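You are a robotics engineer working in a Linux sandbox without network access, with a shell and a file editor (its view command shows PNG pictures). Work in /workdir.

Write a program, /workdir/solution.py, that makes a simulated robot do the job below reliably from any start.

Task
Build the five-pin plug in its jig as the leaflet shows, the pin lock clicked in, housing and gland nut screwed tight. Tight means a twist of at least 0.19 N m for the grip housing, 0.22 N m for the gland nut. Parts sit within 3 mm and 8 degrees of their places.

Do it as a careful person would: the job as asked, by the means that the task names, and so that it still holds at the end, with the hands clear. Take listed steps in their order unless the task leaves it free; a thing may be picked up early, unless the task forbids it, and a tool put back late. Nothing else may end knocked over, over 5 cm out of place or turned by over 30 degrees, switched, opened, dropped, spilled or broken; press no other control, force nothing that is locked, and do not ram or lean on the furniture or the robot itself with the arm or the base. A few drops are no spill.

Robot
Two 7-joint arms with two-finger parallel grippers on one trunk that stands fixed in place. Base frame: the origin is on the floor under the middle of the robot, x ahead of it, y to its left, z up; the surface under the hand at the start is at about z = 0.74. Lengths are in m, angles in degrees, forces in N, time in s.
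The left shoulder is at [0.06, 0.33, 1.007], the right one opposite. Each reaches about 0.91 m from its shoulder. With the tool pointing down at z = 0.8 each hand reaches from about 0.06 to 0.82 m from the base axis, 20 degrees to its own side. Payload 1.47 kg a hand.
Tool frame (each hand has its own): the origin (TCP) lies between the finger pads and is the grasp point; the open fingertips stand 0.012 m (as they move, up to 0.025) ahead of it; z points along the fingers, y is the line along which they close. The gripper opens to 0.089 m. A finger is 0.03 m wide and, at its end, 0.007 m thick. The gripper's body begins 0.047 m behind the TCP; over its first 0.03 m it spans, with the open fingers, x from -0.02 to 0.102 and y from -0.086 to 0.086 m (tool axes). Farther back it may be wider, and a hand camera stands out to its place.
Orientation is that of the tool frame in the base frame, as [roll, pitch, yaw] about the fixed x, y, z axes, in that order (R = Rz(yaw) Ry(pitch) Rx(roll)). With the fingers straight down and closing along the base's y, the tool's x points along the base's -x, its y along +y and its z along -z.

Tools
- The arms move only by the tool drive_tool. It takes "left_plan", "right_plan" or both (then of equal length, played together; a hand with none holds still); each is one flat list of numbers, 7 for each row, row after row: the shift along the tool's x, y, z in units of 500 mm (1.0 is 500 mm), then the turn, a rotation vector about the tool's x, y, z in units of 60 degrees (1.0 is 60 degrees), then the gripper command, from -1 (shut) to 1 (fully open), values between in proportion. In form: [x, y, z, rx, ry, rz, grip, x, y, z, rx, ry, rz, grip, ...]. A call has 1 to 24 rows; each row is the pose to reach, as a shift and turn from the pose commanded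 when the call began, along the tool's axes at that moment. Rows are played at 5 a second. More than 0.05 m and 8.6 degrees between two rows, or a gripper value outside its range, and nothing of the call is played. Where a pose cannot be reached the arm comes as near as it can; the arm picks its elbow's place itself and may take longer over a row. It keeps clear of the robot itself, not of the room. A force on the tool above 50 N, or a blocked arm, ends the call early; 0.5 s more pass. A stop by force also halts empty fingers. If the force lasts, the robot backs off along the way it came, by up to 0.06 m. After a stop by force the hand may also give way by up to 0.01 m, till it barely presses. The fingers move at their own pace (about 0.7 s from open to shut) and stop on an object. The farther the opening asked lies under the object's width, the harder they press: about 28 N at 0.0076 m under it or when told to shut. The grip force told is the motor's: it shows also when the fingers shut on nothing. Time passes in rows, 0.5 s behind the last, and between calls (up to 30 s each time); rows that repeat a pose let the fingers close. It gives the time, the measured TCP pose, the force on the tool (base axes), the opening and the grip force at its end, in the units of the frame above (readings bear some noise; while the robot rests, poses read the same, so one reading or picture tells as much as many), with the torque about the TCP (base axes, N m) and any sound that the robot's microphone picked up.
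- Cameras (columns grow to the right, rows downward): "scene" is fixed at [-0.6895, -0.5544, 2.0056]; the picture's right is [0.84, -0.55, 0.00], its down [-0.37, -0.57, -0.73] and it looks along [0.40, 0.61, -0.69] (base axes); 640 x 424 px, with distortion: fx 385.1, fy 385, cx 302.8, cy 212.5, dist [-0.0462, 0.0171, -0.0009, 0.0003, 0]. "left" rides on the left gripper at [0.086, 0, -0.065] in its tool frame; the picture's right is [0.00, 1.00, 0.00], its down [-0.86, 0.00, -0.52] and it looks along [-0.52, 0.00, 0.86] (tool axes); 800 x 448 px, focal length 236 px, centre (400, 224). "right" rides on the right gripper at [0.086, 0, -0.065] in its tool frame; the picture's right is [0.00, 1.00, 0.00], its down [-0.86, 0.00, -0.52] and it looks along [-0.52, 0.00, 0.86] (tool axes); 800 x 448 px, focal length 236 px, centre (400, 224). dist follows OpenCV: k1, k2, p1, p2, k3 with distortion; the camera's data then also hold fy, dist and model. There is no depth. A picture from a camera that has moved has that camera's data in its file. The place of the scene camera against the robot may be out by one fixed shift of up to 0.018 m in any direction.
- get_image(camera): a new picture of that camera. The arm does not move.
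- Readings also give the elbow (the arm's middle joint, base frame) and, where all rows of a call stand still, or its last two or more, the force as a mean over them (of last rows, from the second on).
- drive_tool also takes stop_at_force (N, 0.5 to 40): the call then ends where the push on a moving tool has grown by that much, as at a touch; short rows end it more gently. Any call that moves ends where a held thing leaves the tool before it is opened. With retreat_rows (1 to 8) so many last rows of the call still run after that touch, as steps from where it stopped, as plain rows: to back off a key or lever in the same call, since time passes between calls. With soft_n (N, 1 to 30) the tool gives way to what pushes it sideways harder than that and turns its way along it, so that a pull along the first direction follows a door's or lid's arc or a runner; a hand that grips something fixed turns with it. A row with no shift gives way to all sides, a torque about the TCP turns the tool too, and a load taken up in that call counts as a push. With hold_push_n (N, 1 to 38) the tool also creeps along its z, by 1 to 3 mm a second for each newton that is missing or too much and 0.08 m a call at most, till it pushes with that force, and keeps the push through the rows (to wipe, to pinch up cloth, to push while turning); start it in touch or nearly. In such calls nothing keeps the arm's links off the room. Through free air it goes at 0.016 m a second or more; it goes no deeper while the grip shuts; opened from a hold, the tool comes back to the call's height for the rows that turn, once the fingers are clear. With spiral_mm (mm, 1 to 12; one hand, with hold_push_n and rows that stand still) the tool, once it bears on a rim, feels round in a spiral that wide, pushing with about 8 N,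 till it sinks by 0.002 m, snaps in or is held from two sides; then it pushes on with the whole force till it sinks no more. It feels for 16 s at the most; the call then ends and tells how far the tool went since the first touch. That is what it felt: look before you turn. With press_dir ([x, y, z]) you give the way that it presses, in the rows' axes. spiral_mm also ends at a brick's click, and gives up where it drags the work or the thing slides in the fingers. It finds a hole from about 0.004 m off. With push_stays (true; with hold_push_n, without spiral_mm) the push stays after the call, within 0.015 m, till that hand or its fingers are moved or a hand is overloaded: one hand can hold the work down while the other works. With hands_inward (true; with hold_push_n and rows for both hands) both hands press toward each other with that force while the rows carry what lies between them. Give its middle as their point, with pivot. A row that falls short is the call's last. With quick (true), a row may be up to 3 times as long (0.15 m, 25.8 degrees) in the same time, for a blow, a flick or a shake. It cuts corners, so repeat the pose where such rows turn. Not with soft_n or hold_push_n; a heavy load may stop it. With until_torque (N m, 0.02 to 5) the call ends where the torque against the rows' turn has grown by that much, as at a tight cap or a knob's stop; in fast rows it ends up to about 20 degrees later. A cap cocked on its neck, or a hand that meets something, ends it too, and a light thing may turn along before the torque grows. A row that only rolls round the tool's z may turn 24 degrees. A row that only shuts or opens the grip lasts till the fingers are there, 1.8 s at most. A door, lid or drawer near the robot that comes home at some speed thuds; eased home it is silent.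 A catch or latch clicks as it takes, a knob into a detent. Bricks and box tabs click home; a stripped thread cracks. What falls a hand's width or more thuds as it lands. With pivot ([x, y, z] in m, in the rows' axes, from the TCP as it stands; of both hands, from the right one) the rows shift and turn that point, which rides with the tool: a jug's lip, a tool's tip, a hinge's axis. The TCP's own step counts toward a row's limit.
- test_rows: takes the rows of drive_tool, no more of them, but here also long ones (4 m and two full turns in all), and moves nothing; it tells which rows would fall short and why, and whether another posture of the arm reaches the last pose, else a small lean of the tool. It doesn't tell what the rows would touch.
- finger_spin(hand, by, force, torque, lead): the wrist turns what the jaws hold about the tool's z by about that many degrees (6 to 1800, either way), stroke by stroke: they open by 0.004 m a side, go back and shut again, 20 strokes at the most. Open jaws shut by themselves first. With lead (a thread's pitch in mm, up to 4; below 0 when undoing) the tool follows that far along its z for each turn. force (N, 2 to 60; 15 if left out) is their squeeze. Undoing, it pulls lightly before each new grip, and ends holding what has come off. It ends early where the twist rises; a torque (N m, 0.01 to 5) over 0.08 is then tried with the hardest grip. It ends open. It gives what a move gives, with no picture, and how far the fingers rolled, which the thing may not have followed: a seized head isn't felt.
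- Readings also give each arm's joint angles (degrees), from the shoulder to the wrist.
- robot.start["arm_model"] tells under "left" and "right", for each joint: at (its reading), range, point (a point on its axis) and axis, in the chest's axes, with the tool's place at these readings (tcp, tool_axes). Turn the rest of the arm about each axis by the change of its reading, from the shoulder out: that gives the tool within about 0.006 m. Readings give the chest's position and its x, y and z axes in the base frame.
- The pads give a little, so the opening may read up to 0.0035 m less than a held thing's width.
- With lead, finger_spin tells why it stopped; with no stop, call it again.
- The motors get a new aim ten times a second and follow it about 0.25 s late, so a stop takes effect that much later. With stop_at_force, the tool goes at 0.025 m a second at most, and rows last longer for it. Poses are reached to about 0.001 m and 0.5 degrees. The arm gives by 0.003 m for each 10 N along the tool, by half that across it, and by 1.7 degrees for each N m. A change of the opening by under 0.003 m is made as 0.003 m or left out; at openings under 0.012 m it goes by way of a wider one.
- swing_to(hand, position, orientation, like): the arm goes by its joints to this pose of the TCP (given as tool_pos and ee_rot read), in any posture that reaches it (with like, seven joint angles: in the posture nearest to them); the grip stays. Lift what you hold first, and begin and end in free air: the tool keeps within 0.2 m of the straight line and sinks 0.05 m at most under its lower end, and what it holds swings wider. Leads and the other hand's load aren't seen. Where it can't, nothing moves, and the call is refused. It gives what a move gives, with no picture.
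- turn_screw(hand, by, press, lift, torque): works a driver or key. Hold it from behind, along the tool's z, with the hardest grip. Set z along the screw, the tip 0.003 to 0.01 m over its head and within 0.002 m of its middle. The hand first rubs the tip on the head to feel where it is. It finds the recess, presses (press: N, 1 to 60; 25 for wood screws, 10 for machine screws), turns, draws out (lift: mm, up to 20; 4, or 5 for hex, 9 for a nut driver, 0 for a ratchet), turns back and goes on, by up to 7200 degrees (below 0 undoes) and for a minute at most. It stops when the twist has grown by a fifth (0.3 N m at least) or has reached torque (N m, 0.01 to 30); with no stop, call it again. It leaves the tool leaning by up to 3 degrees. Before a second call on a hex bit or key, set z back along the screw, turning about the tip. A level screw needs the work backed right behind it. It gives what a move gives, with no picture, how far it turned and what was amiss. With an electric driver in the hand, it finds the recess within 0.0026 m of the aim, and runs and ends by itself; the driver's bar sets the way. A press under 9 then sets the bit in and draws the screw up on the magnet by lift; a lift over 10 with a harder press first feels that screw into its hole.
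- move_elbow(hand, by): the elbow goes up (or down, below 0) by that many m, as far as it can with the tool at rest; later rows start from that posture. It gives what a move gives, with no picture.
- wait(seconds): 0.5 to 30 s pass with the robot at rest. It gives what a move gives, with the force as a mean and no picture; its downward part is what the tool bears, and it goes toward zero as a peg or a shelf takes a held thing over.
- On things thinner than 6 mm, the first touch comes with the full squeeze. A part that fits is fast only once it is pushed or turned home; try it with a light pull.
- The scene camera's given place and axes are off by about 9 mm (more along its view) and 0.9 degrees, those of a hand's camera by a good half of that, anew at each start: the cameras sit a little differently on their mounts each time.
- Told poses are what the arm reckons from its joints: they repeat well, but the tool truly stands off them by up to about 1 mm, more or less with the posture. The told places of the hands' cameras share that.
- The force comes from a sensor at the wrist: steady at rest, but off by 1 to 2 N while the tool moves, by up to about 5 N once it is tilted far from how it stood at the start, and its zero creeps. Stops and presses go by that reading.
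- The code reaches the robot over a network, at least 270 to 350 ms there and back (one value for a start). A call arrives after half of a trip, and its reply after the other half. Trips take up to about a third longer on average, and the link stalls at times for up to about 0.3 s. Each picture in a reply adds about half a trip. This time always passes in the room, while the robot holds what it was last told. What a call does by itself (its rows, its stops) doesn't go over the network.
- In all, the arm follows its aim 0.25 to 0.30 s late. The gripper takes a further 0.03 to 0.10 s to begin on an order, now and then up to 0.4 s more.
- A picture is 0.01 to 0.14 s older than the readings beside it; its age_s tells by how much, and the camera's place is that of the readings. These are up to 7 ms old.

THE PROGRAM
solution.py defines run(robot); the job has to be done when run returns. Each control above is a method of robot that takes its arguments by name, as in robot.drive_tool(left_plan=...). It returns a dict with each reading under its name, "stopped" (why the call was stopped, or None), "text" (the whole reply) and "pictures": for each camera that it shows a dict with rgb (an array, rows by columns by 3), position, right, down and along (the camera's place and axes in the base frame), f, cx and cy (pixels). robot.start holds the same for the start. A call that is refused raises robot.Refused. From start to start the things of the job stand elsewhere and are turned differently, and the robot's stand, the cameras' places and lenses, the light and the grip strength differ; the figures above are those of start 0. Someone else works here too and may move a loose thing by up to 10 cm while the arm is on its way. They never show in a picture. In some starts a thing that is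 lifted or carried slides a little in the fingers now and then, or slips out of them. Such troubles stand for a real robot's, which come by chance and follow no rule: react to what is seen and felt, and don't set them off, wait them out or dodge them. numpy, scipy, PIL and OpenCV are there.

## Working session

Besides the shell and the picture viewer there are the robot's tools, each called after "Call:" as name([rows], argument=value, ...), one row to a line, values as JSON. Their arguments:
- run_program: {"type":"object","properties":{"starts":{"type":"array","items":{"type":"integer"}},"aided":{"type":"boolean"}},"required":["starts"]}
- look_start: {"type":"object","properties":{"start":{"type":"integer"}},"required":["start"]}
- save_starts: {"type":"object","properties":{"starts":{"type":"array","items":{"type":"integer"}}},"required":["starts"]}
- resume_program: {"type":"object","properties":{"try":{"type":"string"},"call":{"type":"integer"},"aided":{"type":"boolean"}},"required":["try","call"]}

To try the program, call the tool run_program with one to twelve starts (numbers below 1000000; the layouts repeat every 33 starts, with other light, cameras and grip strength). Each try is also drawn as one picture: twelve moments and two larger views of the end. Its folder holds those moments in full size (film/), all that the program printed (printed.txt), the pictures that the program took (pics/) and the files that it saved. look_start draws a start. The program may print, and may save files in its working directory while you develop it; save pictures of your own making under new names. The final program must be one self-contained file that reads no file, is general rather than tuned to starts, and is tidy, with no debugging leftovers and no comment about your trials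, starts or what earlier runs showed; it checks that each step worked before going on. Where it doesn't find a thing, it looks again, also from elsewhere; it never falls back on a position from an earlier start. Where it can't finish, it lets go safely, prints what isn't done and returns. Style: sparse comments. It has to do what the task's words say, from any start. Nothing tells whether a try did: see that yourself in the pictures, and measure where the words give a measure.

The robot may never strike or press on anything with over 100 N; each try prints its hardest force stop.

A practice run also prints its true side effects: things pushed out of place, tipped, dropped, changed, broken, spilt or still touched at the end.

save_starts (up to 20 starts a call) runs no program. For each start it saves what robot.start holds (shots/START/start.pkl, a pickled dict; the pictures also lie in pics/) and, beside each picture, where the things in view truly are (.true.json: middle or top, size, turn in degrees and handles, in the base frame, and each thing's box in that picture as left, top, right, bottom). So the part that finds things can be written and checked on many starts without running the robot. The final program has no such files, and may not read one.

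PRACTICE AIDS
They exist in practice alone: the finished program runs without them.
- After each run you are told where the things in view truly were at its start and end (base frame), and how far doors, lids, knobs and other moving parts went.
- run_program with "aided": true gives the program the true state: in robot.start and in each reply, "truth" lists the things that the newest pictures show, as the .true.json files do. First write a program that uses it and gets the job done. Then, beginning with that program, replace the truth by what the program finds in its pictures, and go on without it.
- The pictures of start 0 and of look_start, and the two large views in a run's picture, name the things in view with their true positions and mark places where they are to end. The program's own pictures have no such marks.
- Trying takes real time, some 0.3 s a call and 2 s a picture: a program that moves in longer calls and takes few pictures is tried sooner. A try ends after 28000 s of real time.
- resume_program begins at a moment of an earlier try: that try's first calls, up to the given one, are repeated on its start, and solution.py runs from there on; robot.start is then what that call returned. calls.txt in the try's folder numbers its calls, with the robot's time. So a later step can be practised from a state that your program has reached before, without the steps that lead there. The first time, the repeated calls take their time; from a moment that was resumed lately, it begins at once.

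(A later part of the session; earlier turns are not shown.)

View /workdir/v/r0.png

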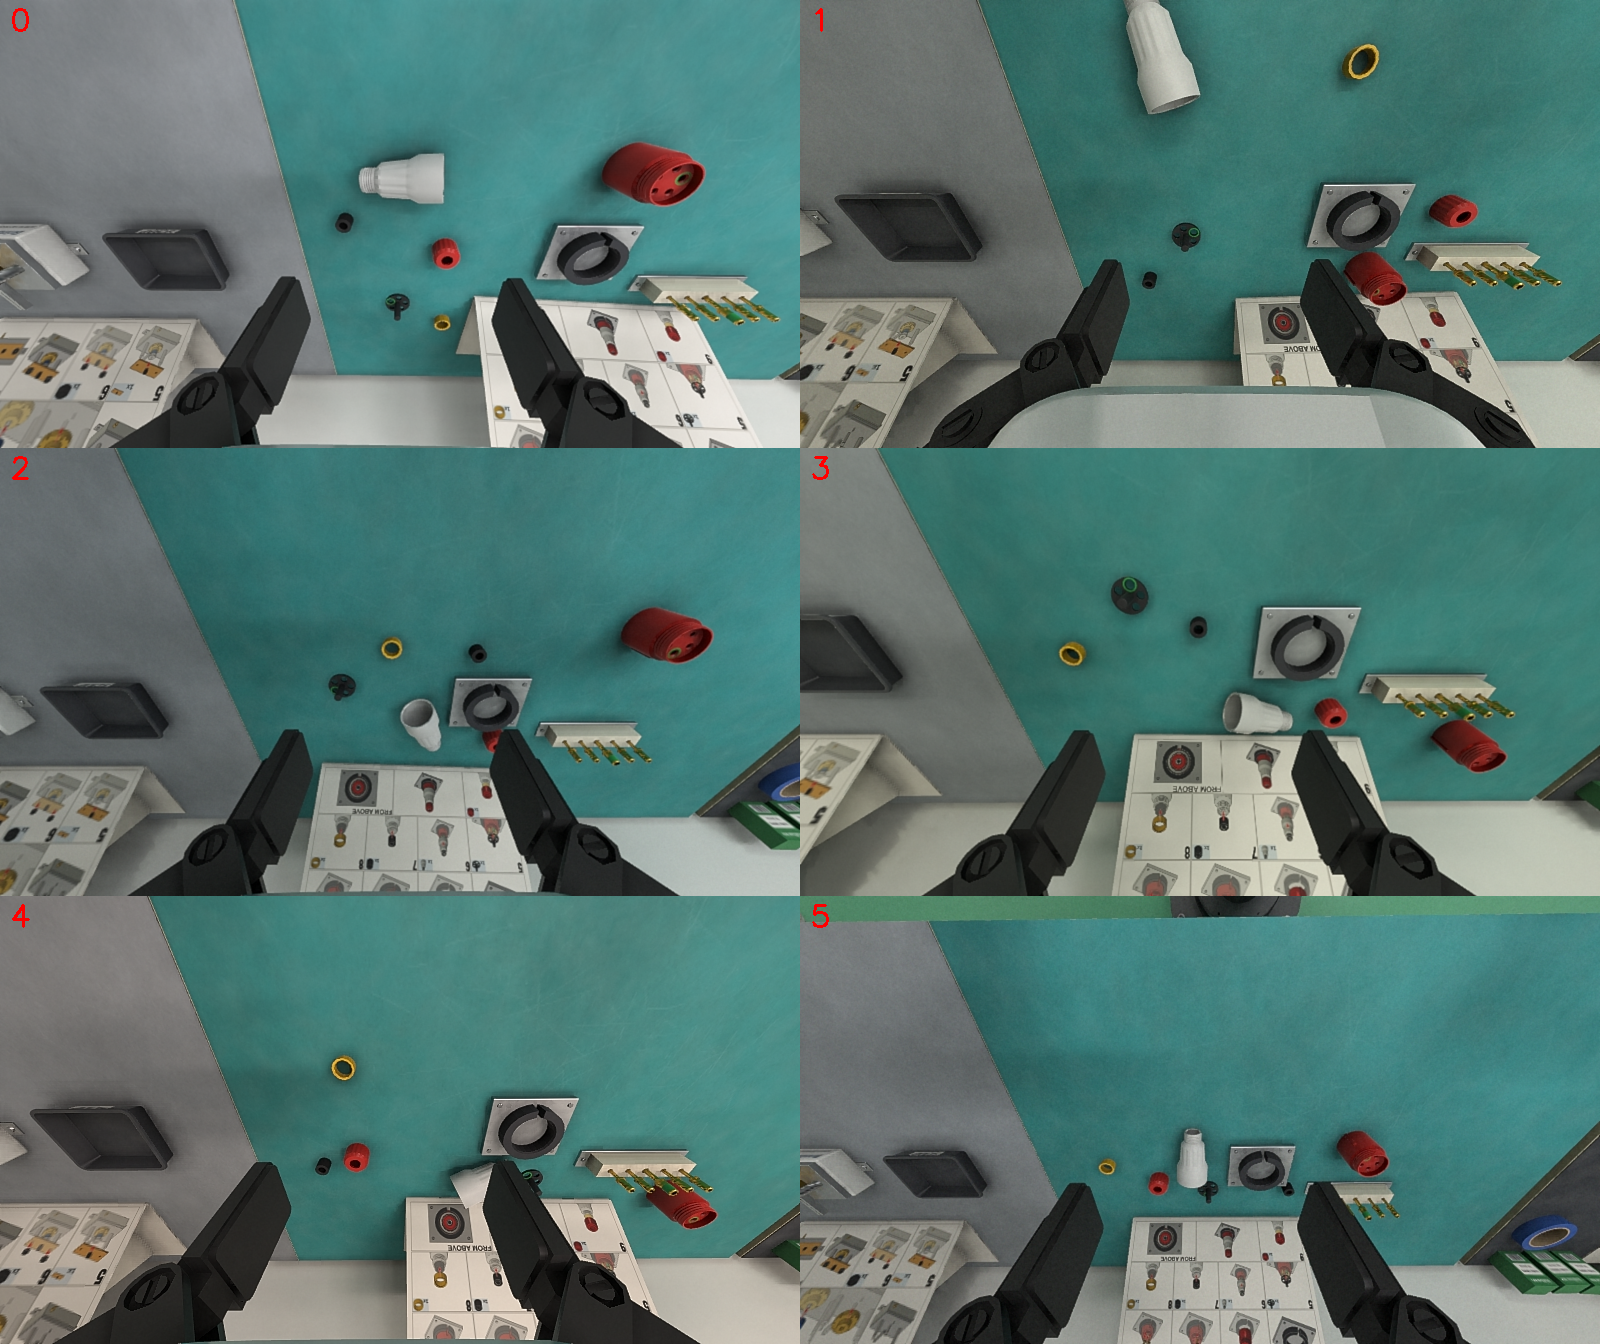

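```bash
cd /workdir; cat > /tmp/b.py <<'E'
import pickle,numpy as np
from scipy.spatial.transform import Rotation as Ro
np.set_printoptions(precision=4,suppress=True,linewidth=200)
for s in range(33):
    d=pickle.load(open(f'shots/{s}/start.pkl','rb'))
    out=[]
    for h in ['left','right']:
        R=Ro.from_euler('xyz',d[h+'_ee_rot'],degrees=True).as_matrix()
        p=d['pictures'][h]
        out.append(f"{R.T@(p['position']-d[h+'_tool_pos'])} {R.T@p['along']} f{p['f']} {p['cx']},{p['cy']} {p['rgb'].shape[:2]} {p.get('dist')}")
    print(s,*out, d['pictures']['scene']['position'])
E
python3 /tmp/b.py
```

```text
0 [ 0.0861 -0.0006 -0.0641] [-0.5169 -0.0017  0.8561] f235.5 400.0,224.0 (448, 800) None [ 0.0874 -0.0003 -0.0639] [-0.5167 -0.0005  0.8562] f235.5 400.0,224.0 (448, 800) None [-0.6895 -0.5544  2.0056]
1 [ 0.0862  0.0004 -0.0642] [-0.5165 -0.0001  0.8563] f235.5 400.0,224.0 (448, 800) None [ 0.0862  0.0001 -0.0637] [-0.5174 -0.      0.8558] f235.5 400.0,224.0 (448, 800) None [-0.8223  2.2882  2.1597]
2 [ 0.0868 -0.0002 -0.064 ] [-0.5179  0.0001  0.8554] f235.5 400.0,224.0 (448, 800) None [ 0.0869  0.0011 -0.0643] [-0.519  -0.0004  0.8548] f235.5 400.0,224.0 (448, 800) None [-0.4298  1.7641  1.8276]
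3 [ 0.0857  0.0003 -0.0642] [-0.5171 -0.0008  0.856 ] f235.5 400.0,224.0 (448, 800) None [ 0.0857 -0.001  -0.064 ] [-0.5172 -0.0014  0.8559] f235.5 400.0,224.0 (448, 800) None [-0.053  -1.2591  1.2781]
4 [ 0.0869  0.0001 -0.0641] [-0.5168  0.0001  0.8561] f235.5 400.0,224.0 (448, 800) None [ 0.0864  0.0011 -0.064 ] [-0.5175  0.0001  0.8557] f235.5 400.0,224.0 (448, 800) None [-0.6422  1.6645  1.7099]
5 [ 0.0862 -0.0004 -0.064 ] [-0.5167  0.0017  0.8562] f235.5 400.0,224.0 (448, 800) None [ 0.0873 -0.0009 -0.0641] [-0.5162  0.0012  0.8565] f235.5 400.0,224.0 (448, 800) None [ 0.0398 -1.0832  2.1485]
6 [ 0.0866  0.0001 -0.0643] [-0.5178 -0.0006  0.8556] f235.5 400.0,224.0 (448, 800) None [ 0.0855  0.0007 -0.0641] [-0.5168 -0.0013  0.8561] f235.5 400.0,224.0 (448, 800) None [ 0.0292 -0.8696  2.1198]
7 [ 0.0867 -0.0002 -0.0642] [-0.5179  0.0013  0.8555] f235.5 400.0,224.0 (448, 800) None [ 0.0861  0.0009 -0.0637] [-0.5175  0.0018  0.8557] f235.5 400.0,224.0 (448, 800) None [-0.5409  1.9094  2.1066]
8 [ 0.0864 -0.0003 -0.0642] [-0.5177 -0.0014  0.8556] f235.5 400.0,224.0 (448, 800) None [ 0.0878  0.0002 -0.0638] [-0.5183 -0.0008  0.8552] f235.5 400.0,224.0 (448, 800) None [-0.0158 -1.0388  1.7969]
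9 [ 0.0863 -0.0004 -0.0641] [-0.5167 -0.0016  0.8562] f235.5 400.0,224.0 (448, 800) None [ 0.0875 -0.0002 -0.0641] [-0.5172 -0.0016  0.8559] f235.5 400.0,224.0 (448, 800) None [-0.9806  1.7333  2.0056]
10 [ 0.086  -0.0001 -0.0641] [-0.5173 -0.0005  0.8558] f235.5 400.0,224.0 (448, 800) None [ 0.0864 -0.0012 -0.0642] [-0.5163  0.0003  0.8564] f235.5 400.0,224.0 (448, 800) None [-0.2467  1.9854  2.1446]
11 [ 0.0857  0.0004 -0.064 ] [-0.5188 -0.0008  0.8549] f235.5 400.0,224.0 (448, 800) None [ 0.0857 -0.0014 -0.0637] [-0.5184 -0.0004  0.8552] f235.5 400.0,224.0 (448, 800) None [-0.0413  1.3772  2.2194]
12 [ 0.0866 -0.0005 -0.0645] [-0.5176 -0.0013  0.8556] f235.5 400.0,224.0 (448, 800) None [ 0.0874 -0.0001 -0.0645] [-0.5176 -0.0007  0.8557] f235.5 400.0,224.0 (448, 800) None [ 0.0947 -1.0975  1.5218]
13 [ 0.0863 -0.0001 -0.0641] [-0.5177 -0.0005  0.8556] f235.5 400.0,224.0 (448, 800) None [ 0.0872 -0.0004 -0.064 ] [-0.517   0.0002  0.856 ] f235.5 400.0,224.0 (448, 800) None [-0.4277  1.726   1.7207]
14 [ 0.0861  0.0005 -0.064 ] [-0.517  -0.0008  0.856 ] f235.5 400.0,224.0 (448, 800) None [ 0.0851 -0.0005 -0.0641] [-0.5168 -0.0017  0.8561] f235.5 400.0,224.0 (448, 800) None [ 0.176  -0.8312  1.8919]
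15 [ 0.0856  0.0001 -0.0641] [-0.5184  0.0009  0.8551] f235.5 400.0,224.0 (448, 800) None [ 0.0862 -0.0015 -0.064 ] [-0.5176  0.0009  0.8556] f235.5 400.0,224.0 (448, 800) None [-0.0147 -0.5502  2.2109]
16 [ 0.0867 -0.0001 -0.0637] [-0.5163 -0.0008  0.8564] f235.5 400.0,224.0 (448, 800) None [ 0.0873  0.0013 -0.0639] [-0.5157 -0.0002  0.8568] f235.5 400.0,224.0 (448, 800) None [-0.3094  1.8552  2.2397]
17 [ 0.0866  0.0004 -0.0643] [-0.5176  0.0003  0.8557] f235.5 400.0,224.0 (448, 800) None [ 0.0859  0.0005 -0.0642] [-0.5169  0.0001  0.856 ] f235.5 400.0,224.0 (448, 800) None [-0.4121  1.5804  2.0445]
18 [ 0.0866 -0.     -0.0643] [-0.5173 -0.0017  0.8558] f235.5 400.0,224.0 (448, 800) None [ 0.0864  0.001  -0.064 ] [-0.5172 -0.0006  0.8559] f235.5 400.0,224.0 (448, 800) None [ 0.089  -0.9489  1.6954]
19 [ 0.0863 -0.0004 -0.0644] [-0.5172  0.0003  0.8559] f235.5 400.0,224.0 (448, 800) None [ 0.0875  0.0002 -0.0641] [-0.5181 -0.0007  0.8553] f235.5 400.0,224.0 (448, 800) None [ 0.2016 -0.9033  1.7739]
20 [ 0.0864  0.0005 -0.0642] [-0.516   0.0011  0.8566] f235.5 400.0,224.0 (448, 800) None [ 0.0854  0.0007 -0.0642] [-0.5165  0.0004  0.8563] f235.5 400.0,224.0 (448, 800) None [-0.1343 -0.5578  2.1617]
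21 [ 0.0866  0.0001 -0.0642] [-0.517  -0.0009  0.8559] f235.5 400.0,224.0 (448, 800) None [ 0.0862  0.0007 -0.0641] [-0.5164 -0.0009  0.8564] f235.5 400.0,224.0 (448, 800) None [ 0.1897 -0.8831  1.8214]
22 [ 0.0864  0.0004 -0.0641] [-0.5162  0.      0.8564] f235.5 400.0,224.0 (448, 800) None [ 0.0854  0.0002 -0.0641] [-0.5164 -0.0001  0.8563] f235.5 400.0,224.0 (448, 800) None [-0.7363  1.6467  1.7674]
23 [ 0.0858 -0.0001 -0.0643] [-0.5167 -0.0006  0.8561] f235.5 400.0,224.0 (448, 800) None [ 0.0861 -0.0008 -0.064 ] [-0.5172 -0.0012  0.8559] f235.5 400.0,224.0 (448, 800) None [-0.2498  1.7673  1.7994]
24 [ 0.0863 -0.0004 -0.0644] [-0.5186 -0.0001  0.855 ] f235.5 400.0,224.0 (448, 800) None [ 0.0874 -0.0006 -0.0644] [-0.5184  0.0013  0.8551] f235.5 400.0,224.0 (448, 800) None [-0.2566  1.8408  1.7658]
25 [ 0.0859  0.0004 -0.0643] [-0.5175 -0.0006  0.8557] f235.5 400.0,224.0 (448, 800) None [ 0.0858 -0.0011 -0.0641] [-0.5182  0.0008  0.8552] f235.5 400.0,224.0 (448, 800) None [-0.2135  1.8678  1.7434]
26 [ 0.0859  0.0002 -0.0639] [-0.5168 -0.0015  0.8561] f235.5 400.0,224.0 (448, 800) None [ 0.0864 -0.0014 -0.0641] [-0.5174 -0.0009  0.8557] f235.5 400.0,224.0 (448, 800) None [-0.0795 -1.0981  2.2727]
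27 [ 0.0868 -0.0002 -0.0641] [-0.5175  0.0014  0.8556] f235.5 400.0,224.0 (448, 800) None [ 0.0867  0.0014 -0.0638] [-0.5172  0.0006  0.8558] f235.5 400.0,224.0 (448, 800) None [-0.1168  1.8026  1.9068]
28 [ 0.0857 -0.0001 -0.0641] [-0.5155  0.0006  0.8568] f235.5 400.0,224.0 (448, 800) None [ 0.087  -0.0009 -0.0637] [-0.5164 -0.0003  0.8564] f235.5 400.0,224.0 (448, 800) None [0.1274 1.5007 2.1268]
29 [ 0.0858  0.0002 -0.064 ] [-0.5184  0.0008  0.8551] f235.5 400.0,224.0 (448, 800) None [ 0.086  -0.0013 -0.064 ] [-0.5178  0.0011  0.8555] f235.5 400.0,224.0 (448, 800) None [ 0.0232 -0.6368  2.2424]
30 [ 0.0868  0.0003 -0.0644] [-0.5163 -0.0003  0.8564] f235.5 400.0,224.0 (448, 800) None [ 0.0855  0.0009 -0.064 ] [-0.5161  0.0006  0.8565] f235.5 400.0,224.0 (448, 800) None [ 0.1641 -0.8052  1.9709]
31 [ 0.0866  0.0005 -0.0643] [-0.5164  0.0001  0.8564] f235.5 400.0,224.0 (448, 800) None [ 0.0846 -0.0003 -0.064 ] [-0.5161 -0.0005  0.8565] f235.5 400.0,224.0 (448, 800) None [ 0.0806 -1.1601  1.3476]
32 [ 0.0861  0.0007 -0.0643] [-0.517   0.0012  0.856 ] f235.5 400.0,224.0 (448, 800) None [ 0.085   0.0001 -0.0642] [-0.5175  0.0007  0.8556] f235.5 400.0,224.0 (448, 800) None [-0.5352 -0.5625  2.1886]
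```

View /workdir/v/r6.png

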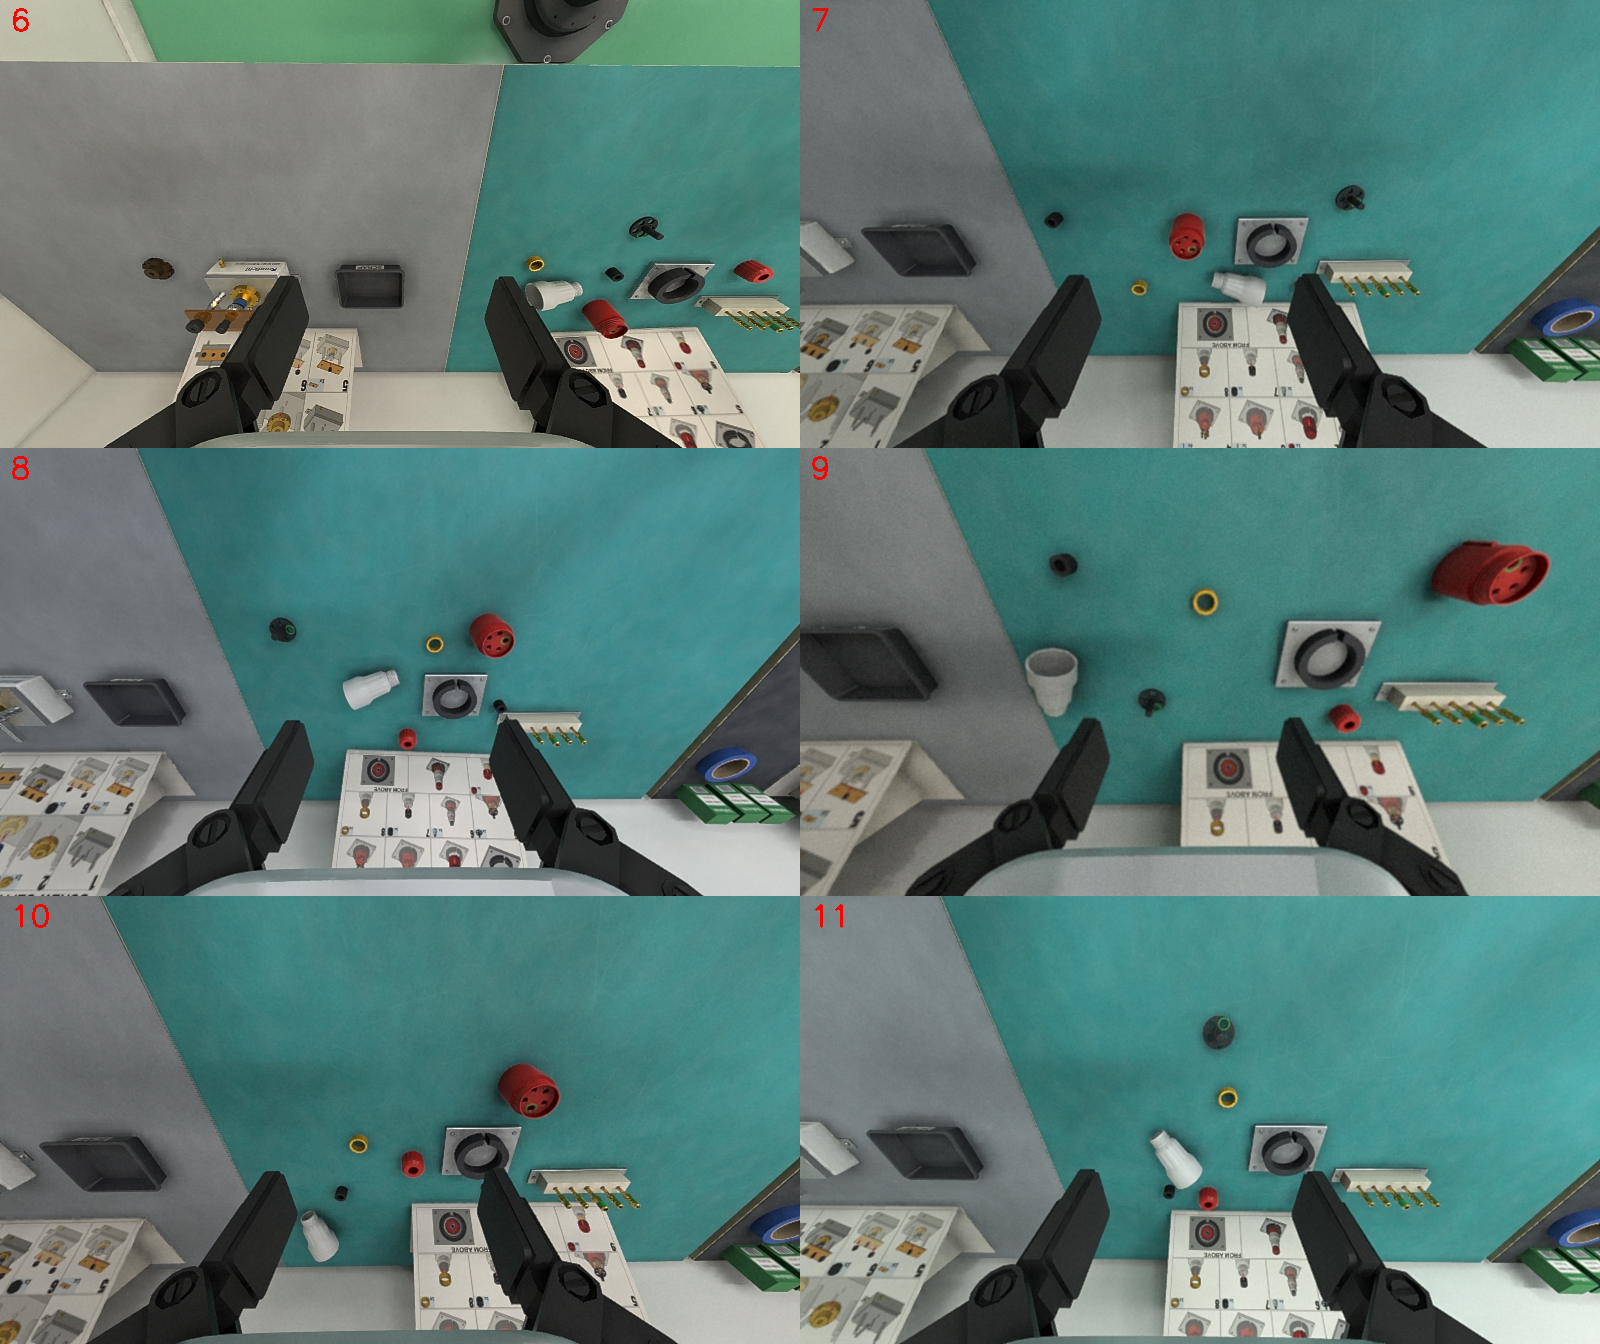

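```bash
cd /workdir; cat > solution.py <<'E'
import numpy as np, time, os, pickle, sys
from scipy.spatial.transform import Rotation as Ro
def rot(e): return Ro.from_euler('xyz',e,degrees=True).as_matrix()
def run(robot):
    print(os.getcwd(), os.listdir('.'), os.path.exists('/workdir/shots'), sys.version)
    print([a for a in dir(robot) if not a.startswith('_')])
    st={'r':robot.start}
    def pose(h): return np.array(st['r'][h+'_tool_pos']), rot(st['r'][h+'_ee_rot'])
    def go(h,p,R,g=1.0):
        p0,R0=pose(h)
        d=R0.T@(np.array(p)-p0); w=Ro.from_matrix(R0.T@R).as_rotvec(degrees=True)
        n=int(max(np.linalg.norm(d)/0.04,np.linalg.norm(w)/8,1))+1
        rows=[]
        for i in range(1,n+1): rows+=list(d*i/n/0.5)+list(w*i/n/60)+[g]
        t=time.time()
        st['r']=robot.drive_tool(**{h+'_plan':[float(x) for x in rows]})
        print('dt',time.time()-t, list(st['r']['pictures']), st['r']['stopped'])
    D=rot([180,0,180])
    def pitch(a): return Ro.from_euler('y',-a,degrees=True).as_matrix()@D
    log=[]
    def shot(h):
        r=robot.get_image(camera=h); log.append(r)
        return r
    go('right',[0.76,0.04,0.98],pitch(35)); print(st['r']['text']); print(st['r'].keys())
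    r=shot('right'); print(r['text'],r.keys())
    for y in (0.16,0.05,-0.06):
        for x,z in ((0.84,0.96),(0.82,0.89)):
            go('right',[x,y,z],pitch(40)); shot('right')
    go('right',[0.6,0.0,0.95],D)
    for p in ([0.486,0.105,0.85],[0.59,0.1,0.83],[0.66,0.25,0.87],[0.74,-0.2,0.83],[0.79,-0.118,0.82],[0.62,-0.13,0.81],[0.571,-0.288,0.81],[0.496,-0.2,0.86]):
        go('right',np.array(p)+[0,0,0.04],D)
        go('right',p,D); shot('right')
        go('right',np.array(p)+[0,0,0.06],D)
E
```

```text
(no output)
```

Call:
run_program(starts=[0], aided=true)

```text
start 0: the program ran to its end; ended at 60 s after 47 calls; force stops 0; side effects: none; picture: runs/003_start0/film.png
truly, at the start (base frame, m): front shell middle [0.486, 0.105, 0.774], turned -165.0 degrees; brass pin middle [0.7, 0.37, 0.783], turned -90.0 degrees; brass pin middle [0.7, 0.34, 0.783], turned -90.0 degrees; green-banded earth pin middle [0.7, 0.31, 0.785], turned -90.0 degrees; brass pin middle [0.7, 0.28, 0.783], turned -90.0 degrees; brass pin middle [0.7, 0.25, 0.783], turned -90.0 degrees; cord seal middle [0.571, -0.288, 0.75], turned -40.0 degrees; clamp ring middle [0.811, -0.118, 0.747], turned -174.0 degrees; pin lock middle [0.758, -0.209, 0.76], turned -27.0 degrees; grip housing middle [0.496, -0.2, 0.766], turned -85.0 degrees; gland nut middle [0.626, -0.13, 0.756], turned -93.0 degrees
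truly, at the end (base frame, m): front shell middle [0.486, 0.105, 0.774], turned -165.0 degrees; brass pin middle [0.7, 0.34, 0.783], turned -90.0 degrees; green-banded earth pin middle [0.7, 0.31, 0.785], turned -90.0 degrees; brass pin middle [0.7, 0.28, 0.783], turned -90.0 degrees; brass pin middle [0.7, 0.25, 0.783], turned -90.0 degrees; cord seal middle [0.571, -0.288, 0.75], turned -40.0 degrees; clamp ring middle [0.811, -0.118, 0.747], turned -174.0 degrees; pin lock middle [0.758, -0.209, 0.76], turned -27.0 degrees; grip housing middle [0.496, -0.2, 0.766], turned -85.0 degrees; gland nut middle [0.626, -0.13, 0.756], turned -93.0 degrees; scrap tray middle [0.64, -0.58, 0.755], turned -90.0 degrees
/workdir/runs/003_start0 ['.link', 'solution.py', 'printed.txt', 'pics'] True 3.13.15 (main, Aug  5 2026, 12:25:43) [GCC 15.3.0]
['Refused', 'start']
dt 1.0129811763763428 [] None
time: 5.1
left_tool_pos: [0.3408, 0.6157, 1.078]
left_ee_rot: [180.0, 0.0, -180.0]
left_force: [-0.1, 0.1, -0.1]
left_moment: [-0.01, -0.02, 0.0]
left_width: 0.0887
left_grip_force: 0.0
left_joint angles: [-54.5, -15.3, 7.7, 114.4, 2.1, 80.8, 132.6]
left_elbow: [0.05, 0.304, 1.3031]
right_tool_pos: [0.7608, 0.0394, 0.9804]
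right_ee_rot: [179.8, 35.0, 179.7]
right_force: [-0.5, 0.0, -1.2]
right_moment: [0.0, -0.15, -0.01]
right_width: 0.0887
right_grip_force: 0.2
right_joint angles: [33.7, 48.2, -4.0, 56.8, -20.4, 46.5, -137.5]
right_elbow: [0.2729, -0.192, 1.1633]
right joints allow a turn about the tool's z of: [340.0, -40.0]
chest position: [-0.0, 0.0, 1.0069]
chest axes: [[1.0, 0.0, 0.0], [0.0, 1.0, 0.0], [0.0, 0.0, 1.0]]
dict_keys(['stopped', 'text', 'time', 'left_tool_pos', 'left_ee_rot', 'left_force', 'left_moment', 'left_width', 'left_grip_force', 'left_joint angles', 'left_elbow', 'right_tool_pos', 'right_ee_rot', 'right_force', 'right_moment', 'right_width', 'right_grip_force', 'right_joint angles', 'right_elbow', "right joints allow a turn about the tool's z of", 'chest position', 'chest axes', 'truth', 'pictures'])
taken dict_keys(['stopped', 'text', 'taken', 'truth', 'pictures'])
dt 0.3211853504180908 [] None
dt 0.2622053623199463 [] None
dt 0.37714052200317383 [] None
dt 0.3513345718383789 [] None
dt 0.43950676918029785 [] None
dt 0.31145524978637695 [] None
dt 0.5316140651702881 [] None
dt 0.3693275451660156 [] None
dt 0.29584550857543945 [] None
dt 0.2776033878326416 [] None
dt 0.32990360260009766 [] None
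dt 0.29139184951782227 [] None
dt 0.4398345947265625 [] None
dt 0.3204841613769531 [] None
dt 0.27167391777038574 [] None
dt 0.2822866439819336 [] None
dt 0.8148725032806396 [] None
dt 0.3839278221130371 [] None
dt 0.29500269889831543 [] None
dt 0.2921326160430908 [] None
dt 0.22489380836486816 [] None
dt 0.30006909370422363 [] None
dt 0.5265672206878662 [] None
dt 0.2691185474395752 [] None
dt 0.2931210994720459 [] None
dt 0.39959073066711426 [] None
dt 0.4262561798095703 [] None
dt 0.3037290573120117 [] None
dt 0.3139197826385498 [] None
dt 0.29197144508361816 [] None
dt 0.31816935539245605 [] None
```

```bash
cd /workdir; ls runs/003_start0 runs/003_start0/*/; cat runs/003_start0/calls.txt | head -8; cat > mont.py <<'E'
import sys,cv2,numpy as np
def mont(ims,cols,out):
    h=max(i.shape[0] for i in ims); w=max(i.shape[1] for i in ims)
    ims=[cv2.copyMakeBorder(i,0,h-i.shape[0],0,w-i.shape[1],cv2.BORDER_CONSTANT) for i in ims]
    while len(ims)%cols: ims.append(np.zeros_like(ims[0]))
    cv2.imwrite(out,np.vstack([np.hstack(ims[i:i+cols]) for i in range(0,len(ims),cols)]))
if __name__=='__main__':
    out,cols,rot=sys.argv[1],int(sys.argv[2]),int(sys.argv[3])
    ims=[]
    for f in sys.argv[4:]:
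        i=cv2.imread(f)
        if rot: i=i[::-1,::-1].copy()
        cv2.putText(i,f.split('/')[-1],(5,15),0,0.5,(0,0,255),1)
        ims.append(i)
    mont(ims,cols,out)
E
python3 mont.py v/m.png 2 1 $(ls runs/003_start0/pics/*right.png | sed -n 2,7p)
```

```text
runs/003_start0:
calls.txt
film
film.png
pics
printed.txt
solution.py

runs/003_start0/film/:
00_0s.png
01_5s.png
02_11s.png
03_17s.png
04_23s.png
05_28s.png
06_34s.png
07_40s.png
08_45s.png
09_52s.png
10_58s.png
11_60s.png

runs/003_start0/pics/:
000_left.json
000_left.png
000_right.json
000_right.png
000_scene.json
000_scene.png
003_right.json
003_right.png
005_right.json
005_right.png
007_right.json
007_right.png
010_right.json
010_right.png
012_right.json
012_right.png
014_right.json
014_right.png
017_right.json
017_right.png
022_right.json
022_right.png
026_right.json
026_right.png
031_right.json
031_right.png
037_right.json
037_right.png
041_right.json
041_right.png
046_right.json
046_right.png
051_right.json
051_right.png
056_right.json
056_right.png
1 5.1 s drive_tool
2 5.4 s get_image
3 6.9 s drive_tool
4 7.3 s get_image
5 8.5 s drive_tool
6 8.8 s get_image
7 10.8 s drive_tool
8 11.2 s get_image
```

View /workdir/v/m.png

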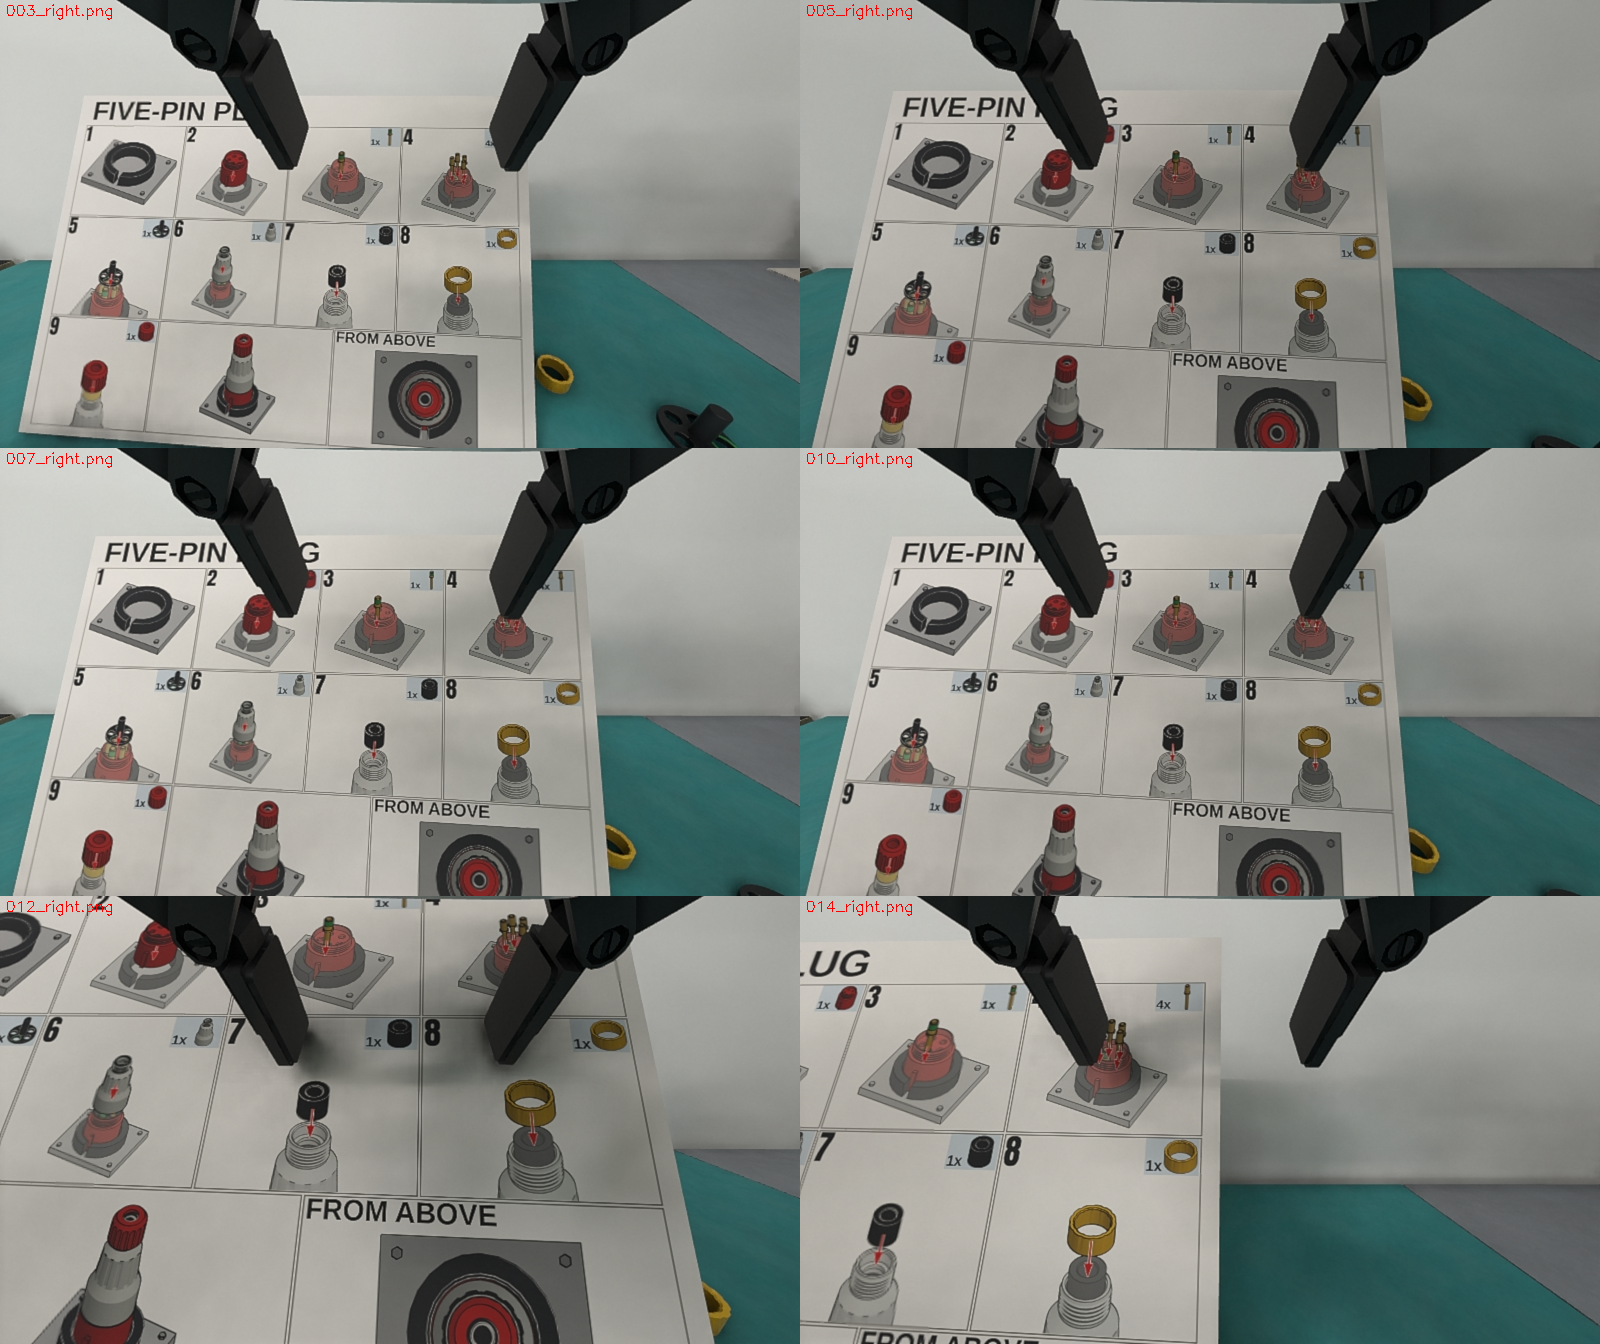

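```bash
cd /workdir; python3 - <<'E'
import cv2,glob
from mont import mont
fs=sorted(glob.glob('runs/003_start0/pics/*right.png'))[8:]
ims=[]
for f in fs:
    i=cv2.imread(f)[::-1,::-1]
    i=cv2.resize(i[110:400,250:550],None,fx=1.6,fy=1.6,interpolation=cv2.INTER_CUBIC)
    ims.append(i)
mont(ims,4,'v/m.png')
E
```

```text
(no output)
```

View /workdir/v/m.png

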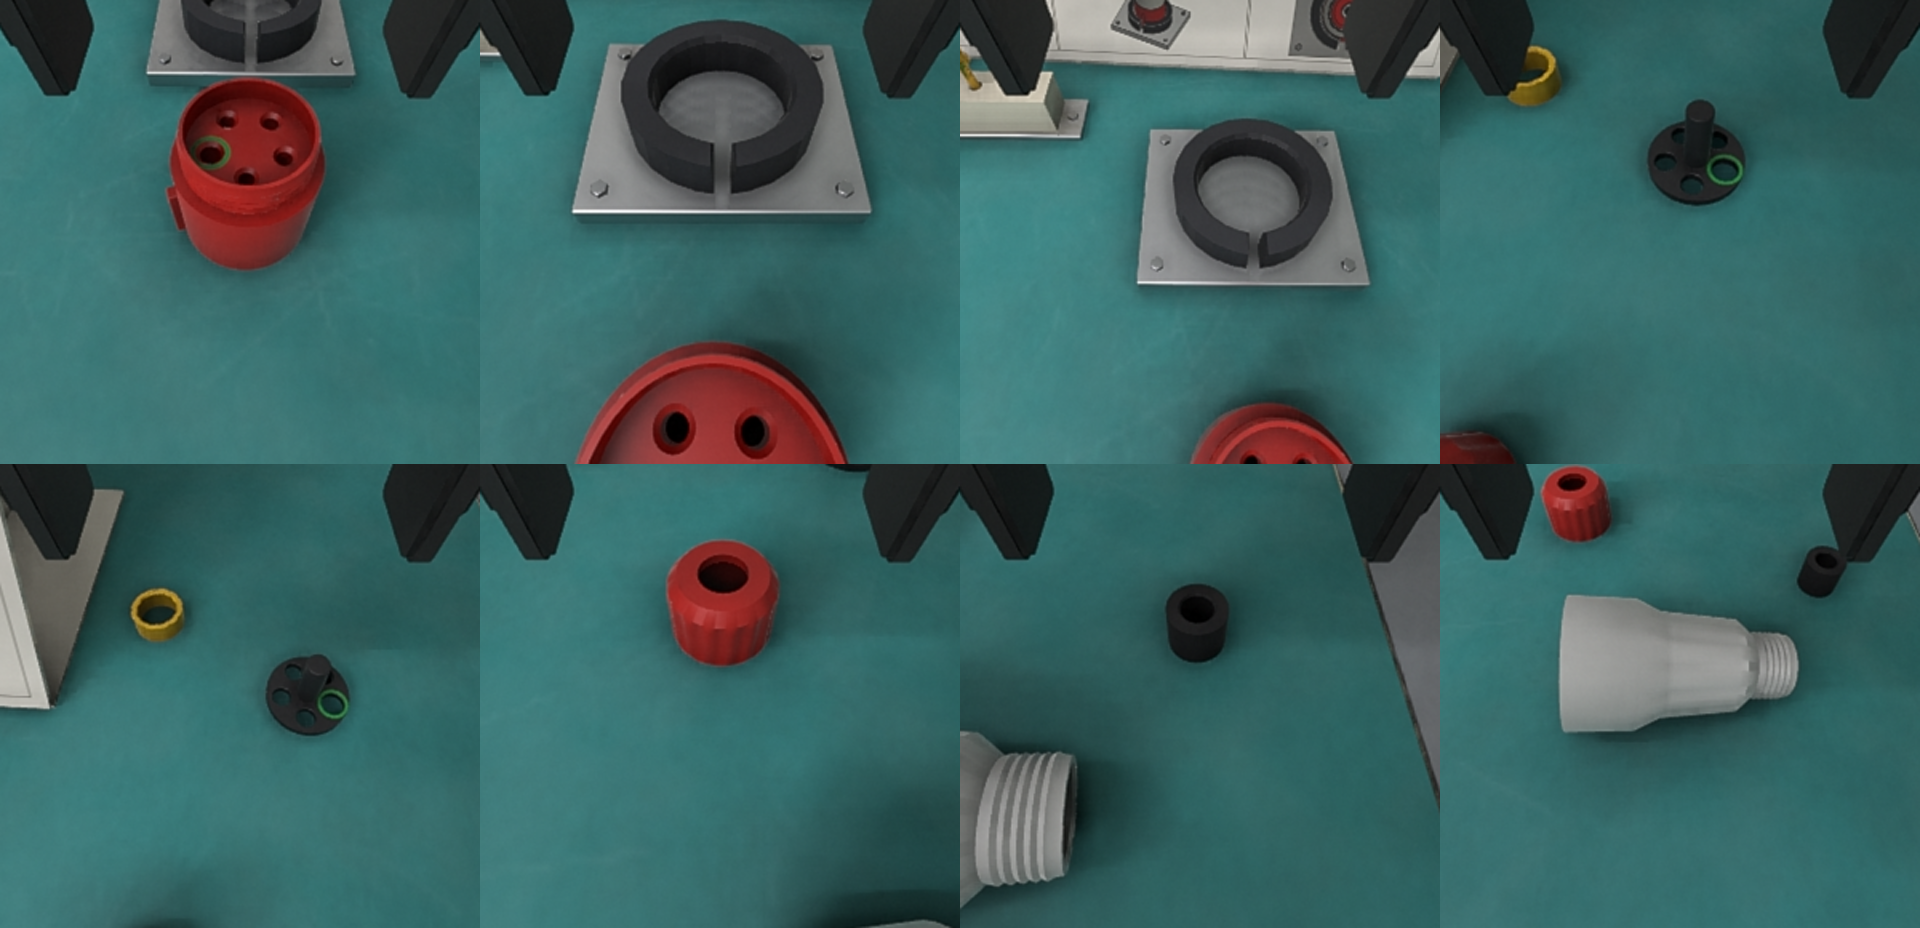

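View /workdir/runs/003_start0/film.png

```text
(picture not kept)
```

```bash
cd /workdir; cat > dev.py <<'E'
import numpy as np, time, os, pickle, sys
from scipy.spatial.transform import Rotation as Ro
np.set_printoptions(precision=4,suppress=True,linewidth=200)
def rot(e): return Ro.from_euler('xyz',e,degrees=True).as_matrix()
def rv(v): return Ro.from_rotvec(v,degrees=True).as_matrix()
DOWN=rot([180,0,180])
def ori(yaw=0,pitch=0):
    return rv([0,0,yaw])@rv([0,-pitch,0])@DOWN
class Bot:
    def __init__(s,robot):
        s.robot=robot; s.r=robot.start; s.g={'left':1.,'right':1.}; s.log=[]
    def pose(s,h): return np.array(s.r[h+'_tool_pos']), rot(s.r[h+'_ee_rot'])
    def go(s,h,p,R=None,g=None,step=0.04,hold=1,**kw):
        p0,R0=s.pose(h)
        if R is None: R=R0
        if g is not None: s.g[h]=g
        d=R0.T@(np.array(p)-p0); w=Ro.from_matrix(R0.T@R).as_rotvec(degrees=True)
        n=int(max(np.linalg.norm(d)/step,np.linalg.norm(w)/8))+1
        if n>24-hold:
            s.go(h,p0+R0@d/2,R0@rv(w/2),step=step,**kw); return s.go(h,p,R,step=step,hold=hold,**kw)
        rows=[]
        for i in list(range(1,n+1))+[n]*hold: rows+=list(d*i/n/0.5)+list(w*i/n/60)+[s.g[h]]
        s.r=s.robot.drive_tool(**{h+'_plan':[float(x) for x in rows]},**kw)
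        p1,R1=s.pose(h)
        e=np.linalg.norm(p1-p)
        if e>0.002 or s.r['stopped']: print('short',h,np.array(p),p1,s.r['stopped'])
        return s.r
    def shot(s,h,tag=''):
        r=s.robot.get_image(camera=h)
        pic=dict(r['pictures'][h]); pic.update(tag=tag,hand=h,tool=s.pose(h),width=s.r[h+'_width'],q=s.r[h+'_joint angles'],truth=r.get('truth'))
        s.log.append(pic); return pic
    def save(s): pickle.dump(s.log,open('log.pkl','wb'))
E
cat > solution.py <<'E'
import sys; sys.path.insert(0,'/workdir')
from dev import *
def run(robot):
    b=Bot(robot)
    def orbit(h,c,tag,views):
        for yaw,pitch,dist in views:
            R=ori(yaw,pitch)
            p=np.array(c)-R@np.array([0.0,0,dist])
            q=b.pose(h)[0]
            if np.linalg.norm(q-p)>0.15:
                b.go(h,[q[0],q[1],0.93]); b.go(h,[p[0],p[1],0.93],R)
            b.go(h,p,R); b.shot(h,tag)
    b.go('right',[0.45,-0.4,1.0],DOWN)
    b.go('left',[0.55,0.25,1.0],DOWN); b.shot('left','over')
    print(b.r['text'])
    orbit('left',[0.62,0.1,0.77],'jig',[(0,0,0.10),(0,0,0.05),(-45,0,0.06),(-90,0,0.06),(-135,0,0.06),(-45,25,0.06),(0,25,0.06),(45,0,0.06),(0,-20,0.07)])
    print(b.r['text'])
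    orbit('left',[0.486,0.105,0.808],'shell',[(0,0,0.04),(0,-25,0.04),(-45,0,0.03),(-90,0,0.03),(-135,0,0.03),(-90,30,0.04),(-45,30,0.04),(0,30,0.05)])
    orbit('left',[0.70,0.31,0.82],'pins',[(0,0,0.05),(0,0,0.03),(0,30,0.04),(0,45,0.05),(-45,20,0.04),(-90,0,0.04),(45,0,0.04)])
    b.go('left',[0.6,0.3,0.95],DOWN);b.go('left',[0.4,0.4,1.0],DOWN)
    orbit('right',[0.496,-0.2,0.80],'housing',[(0,0,0.08),(0,0,0.04),(45,0,0.04),(90,0,0.04),(90,35,0.05),(0,35,0.04),(-45,10,0.04),(-90,0,0.04),(-90,35,0.04)])
    orbit('right',[0.571,-0.288,0.761],'seal',[(0,0,0.03),(-45,0,0.03),(-90,0,0.03)])
    orbit('right',[0.626,-0.13,0.772],'nut',[(0,0,0.03),(45,0,0.03),(90,0,0.03),(90,30,0.04)])
    orbit('right',[0.758,-0.209,0.779],'lock',[(0,5,0.03),(45,10,0.03),(10,30,0.03)])
    orbit('right',[0.811,-0.118,0.754],'ring',[(15,25,0.03),(15,40,0.03)])
    b.go('right',[0.7,-0.15,0.9],DOWN)
    b.go('right',[0.35,-0.1,0.9],DOWN)
    for g in (1,0.5,0,-0.5,-1):
        b.go('right',[0.35,-0.1,0.9],DOWN,g=g,hold=5); b.shot('right','fing')
    print(b.r['text'])
    b.go('right',[0.35,-0.1,0.78],DOWN)
    b.go('right',[0.35,-0.1,0.73],DOWN,step=0.004,stop_at_force=3)
    print(b.r['text'])
    b.go('right',[0.35,-0.1,0.78],DOWN,g=1,hold=4)
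    b.go('right',[0.35,-0.1,0.73],DOWN,step=0.004,stop_at_force=3)
    print(b.r['text'])
    b.go('right',[0.35,-0.1,0.9],DOWN)
    rows=[0,0,0,0,0,0,1]+[-1.2,0,0,0,0,0,1]
    r=robot.test_rows(right_plan=rows); print(r)
    b.save()
E
```

```text
(no output)
```

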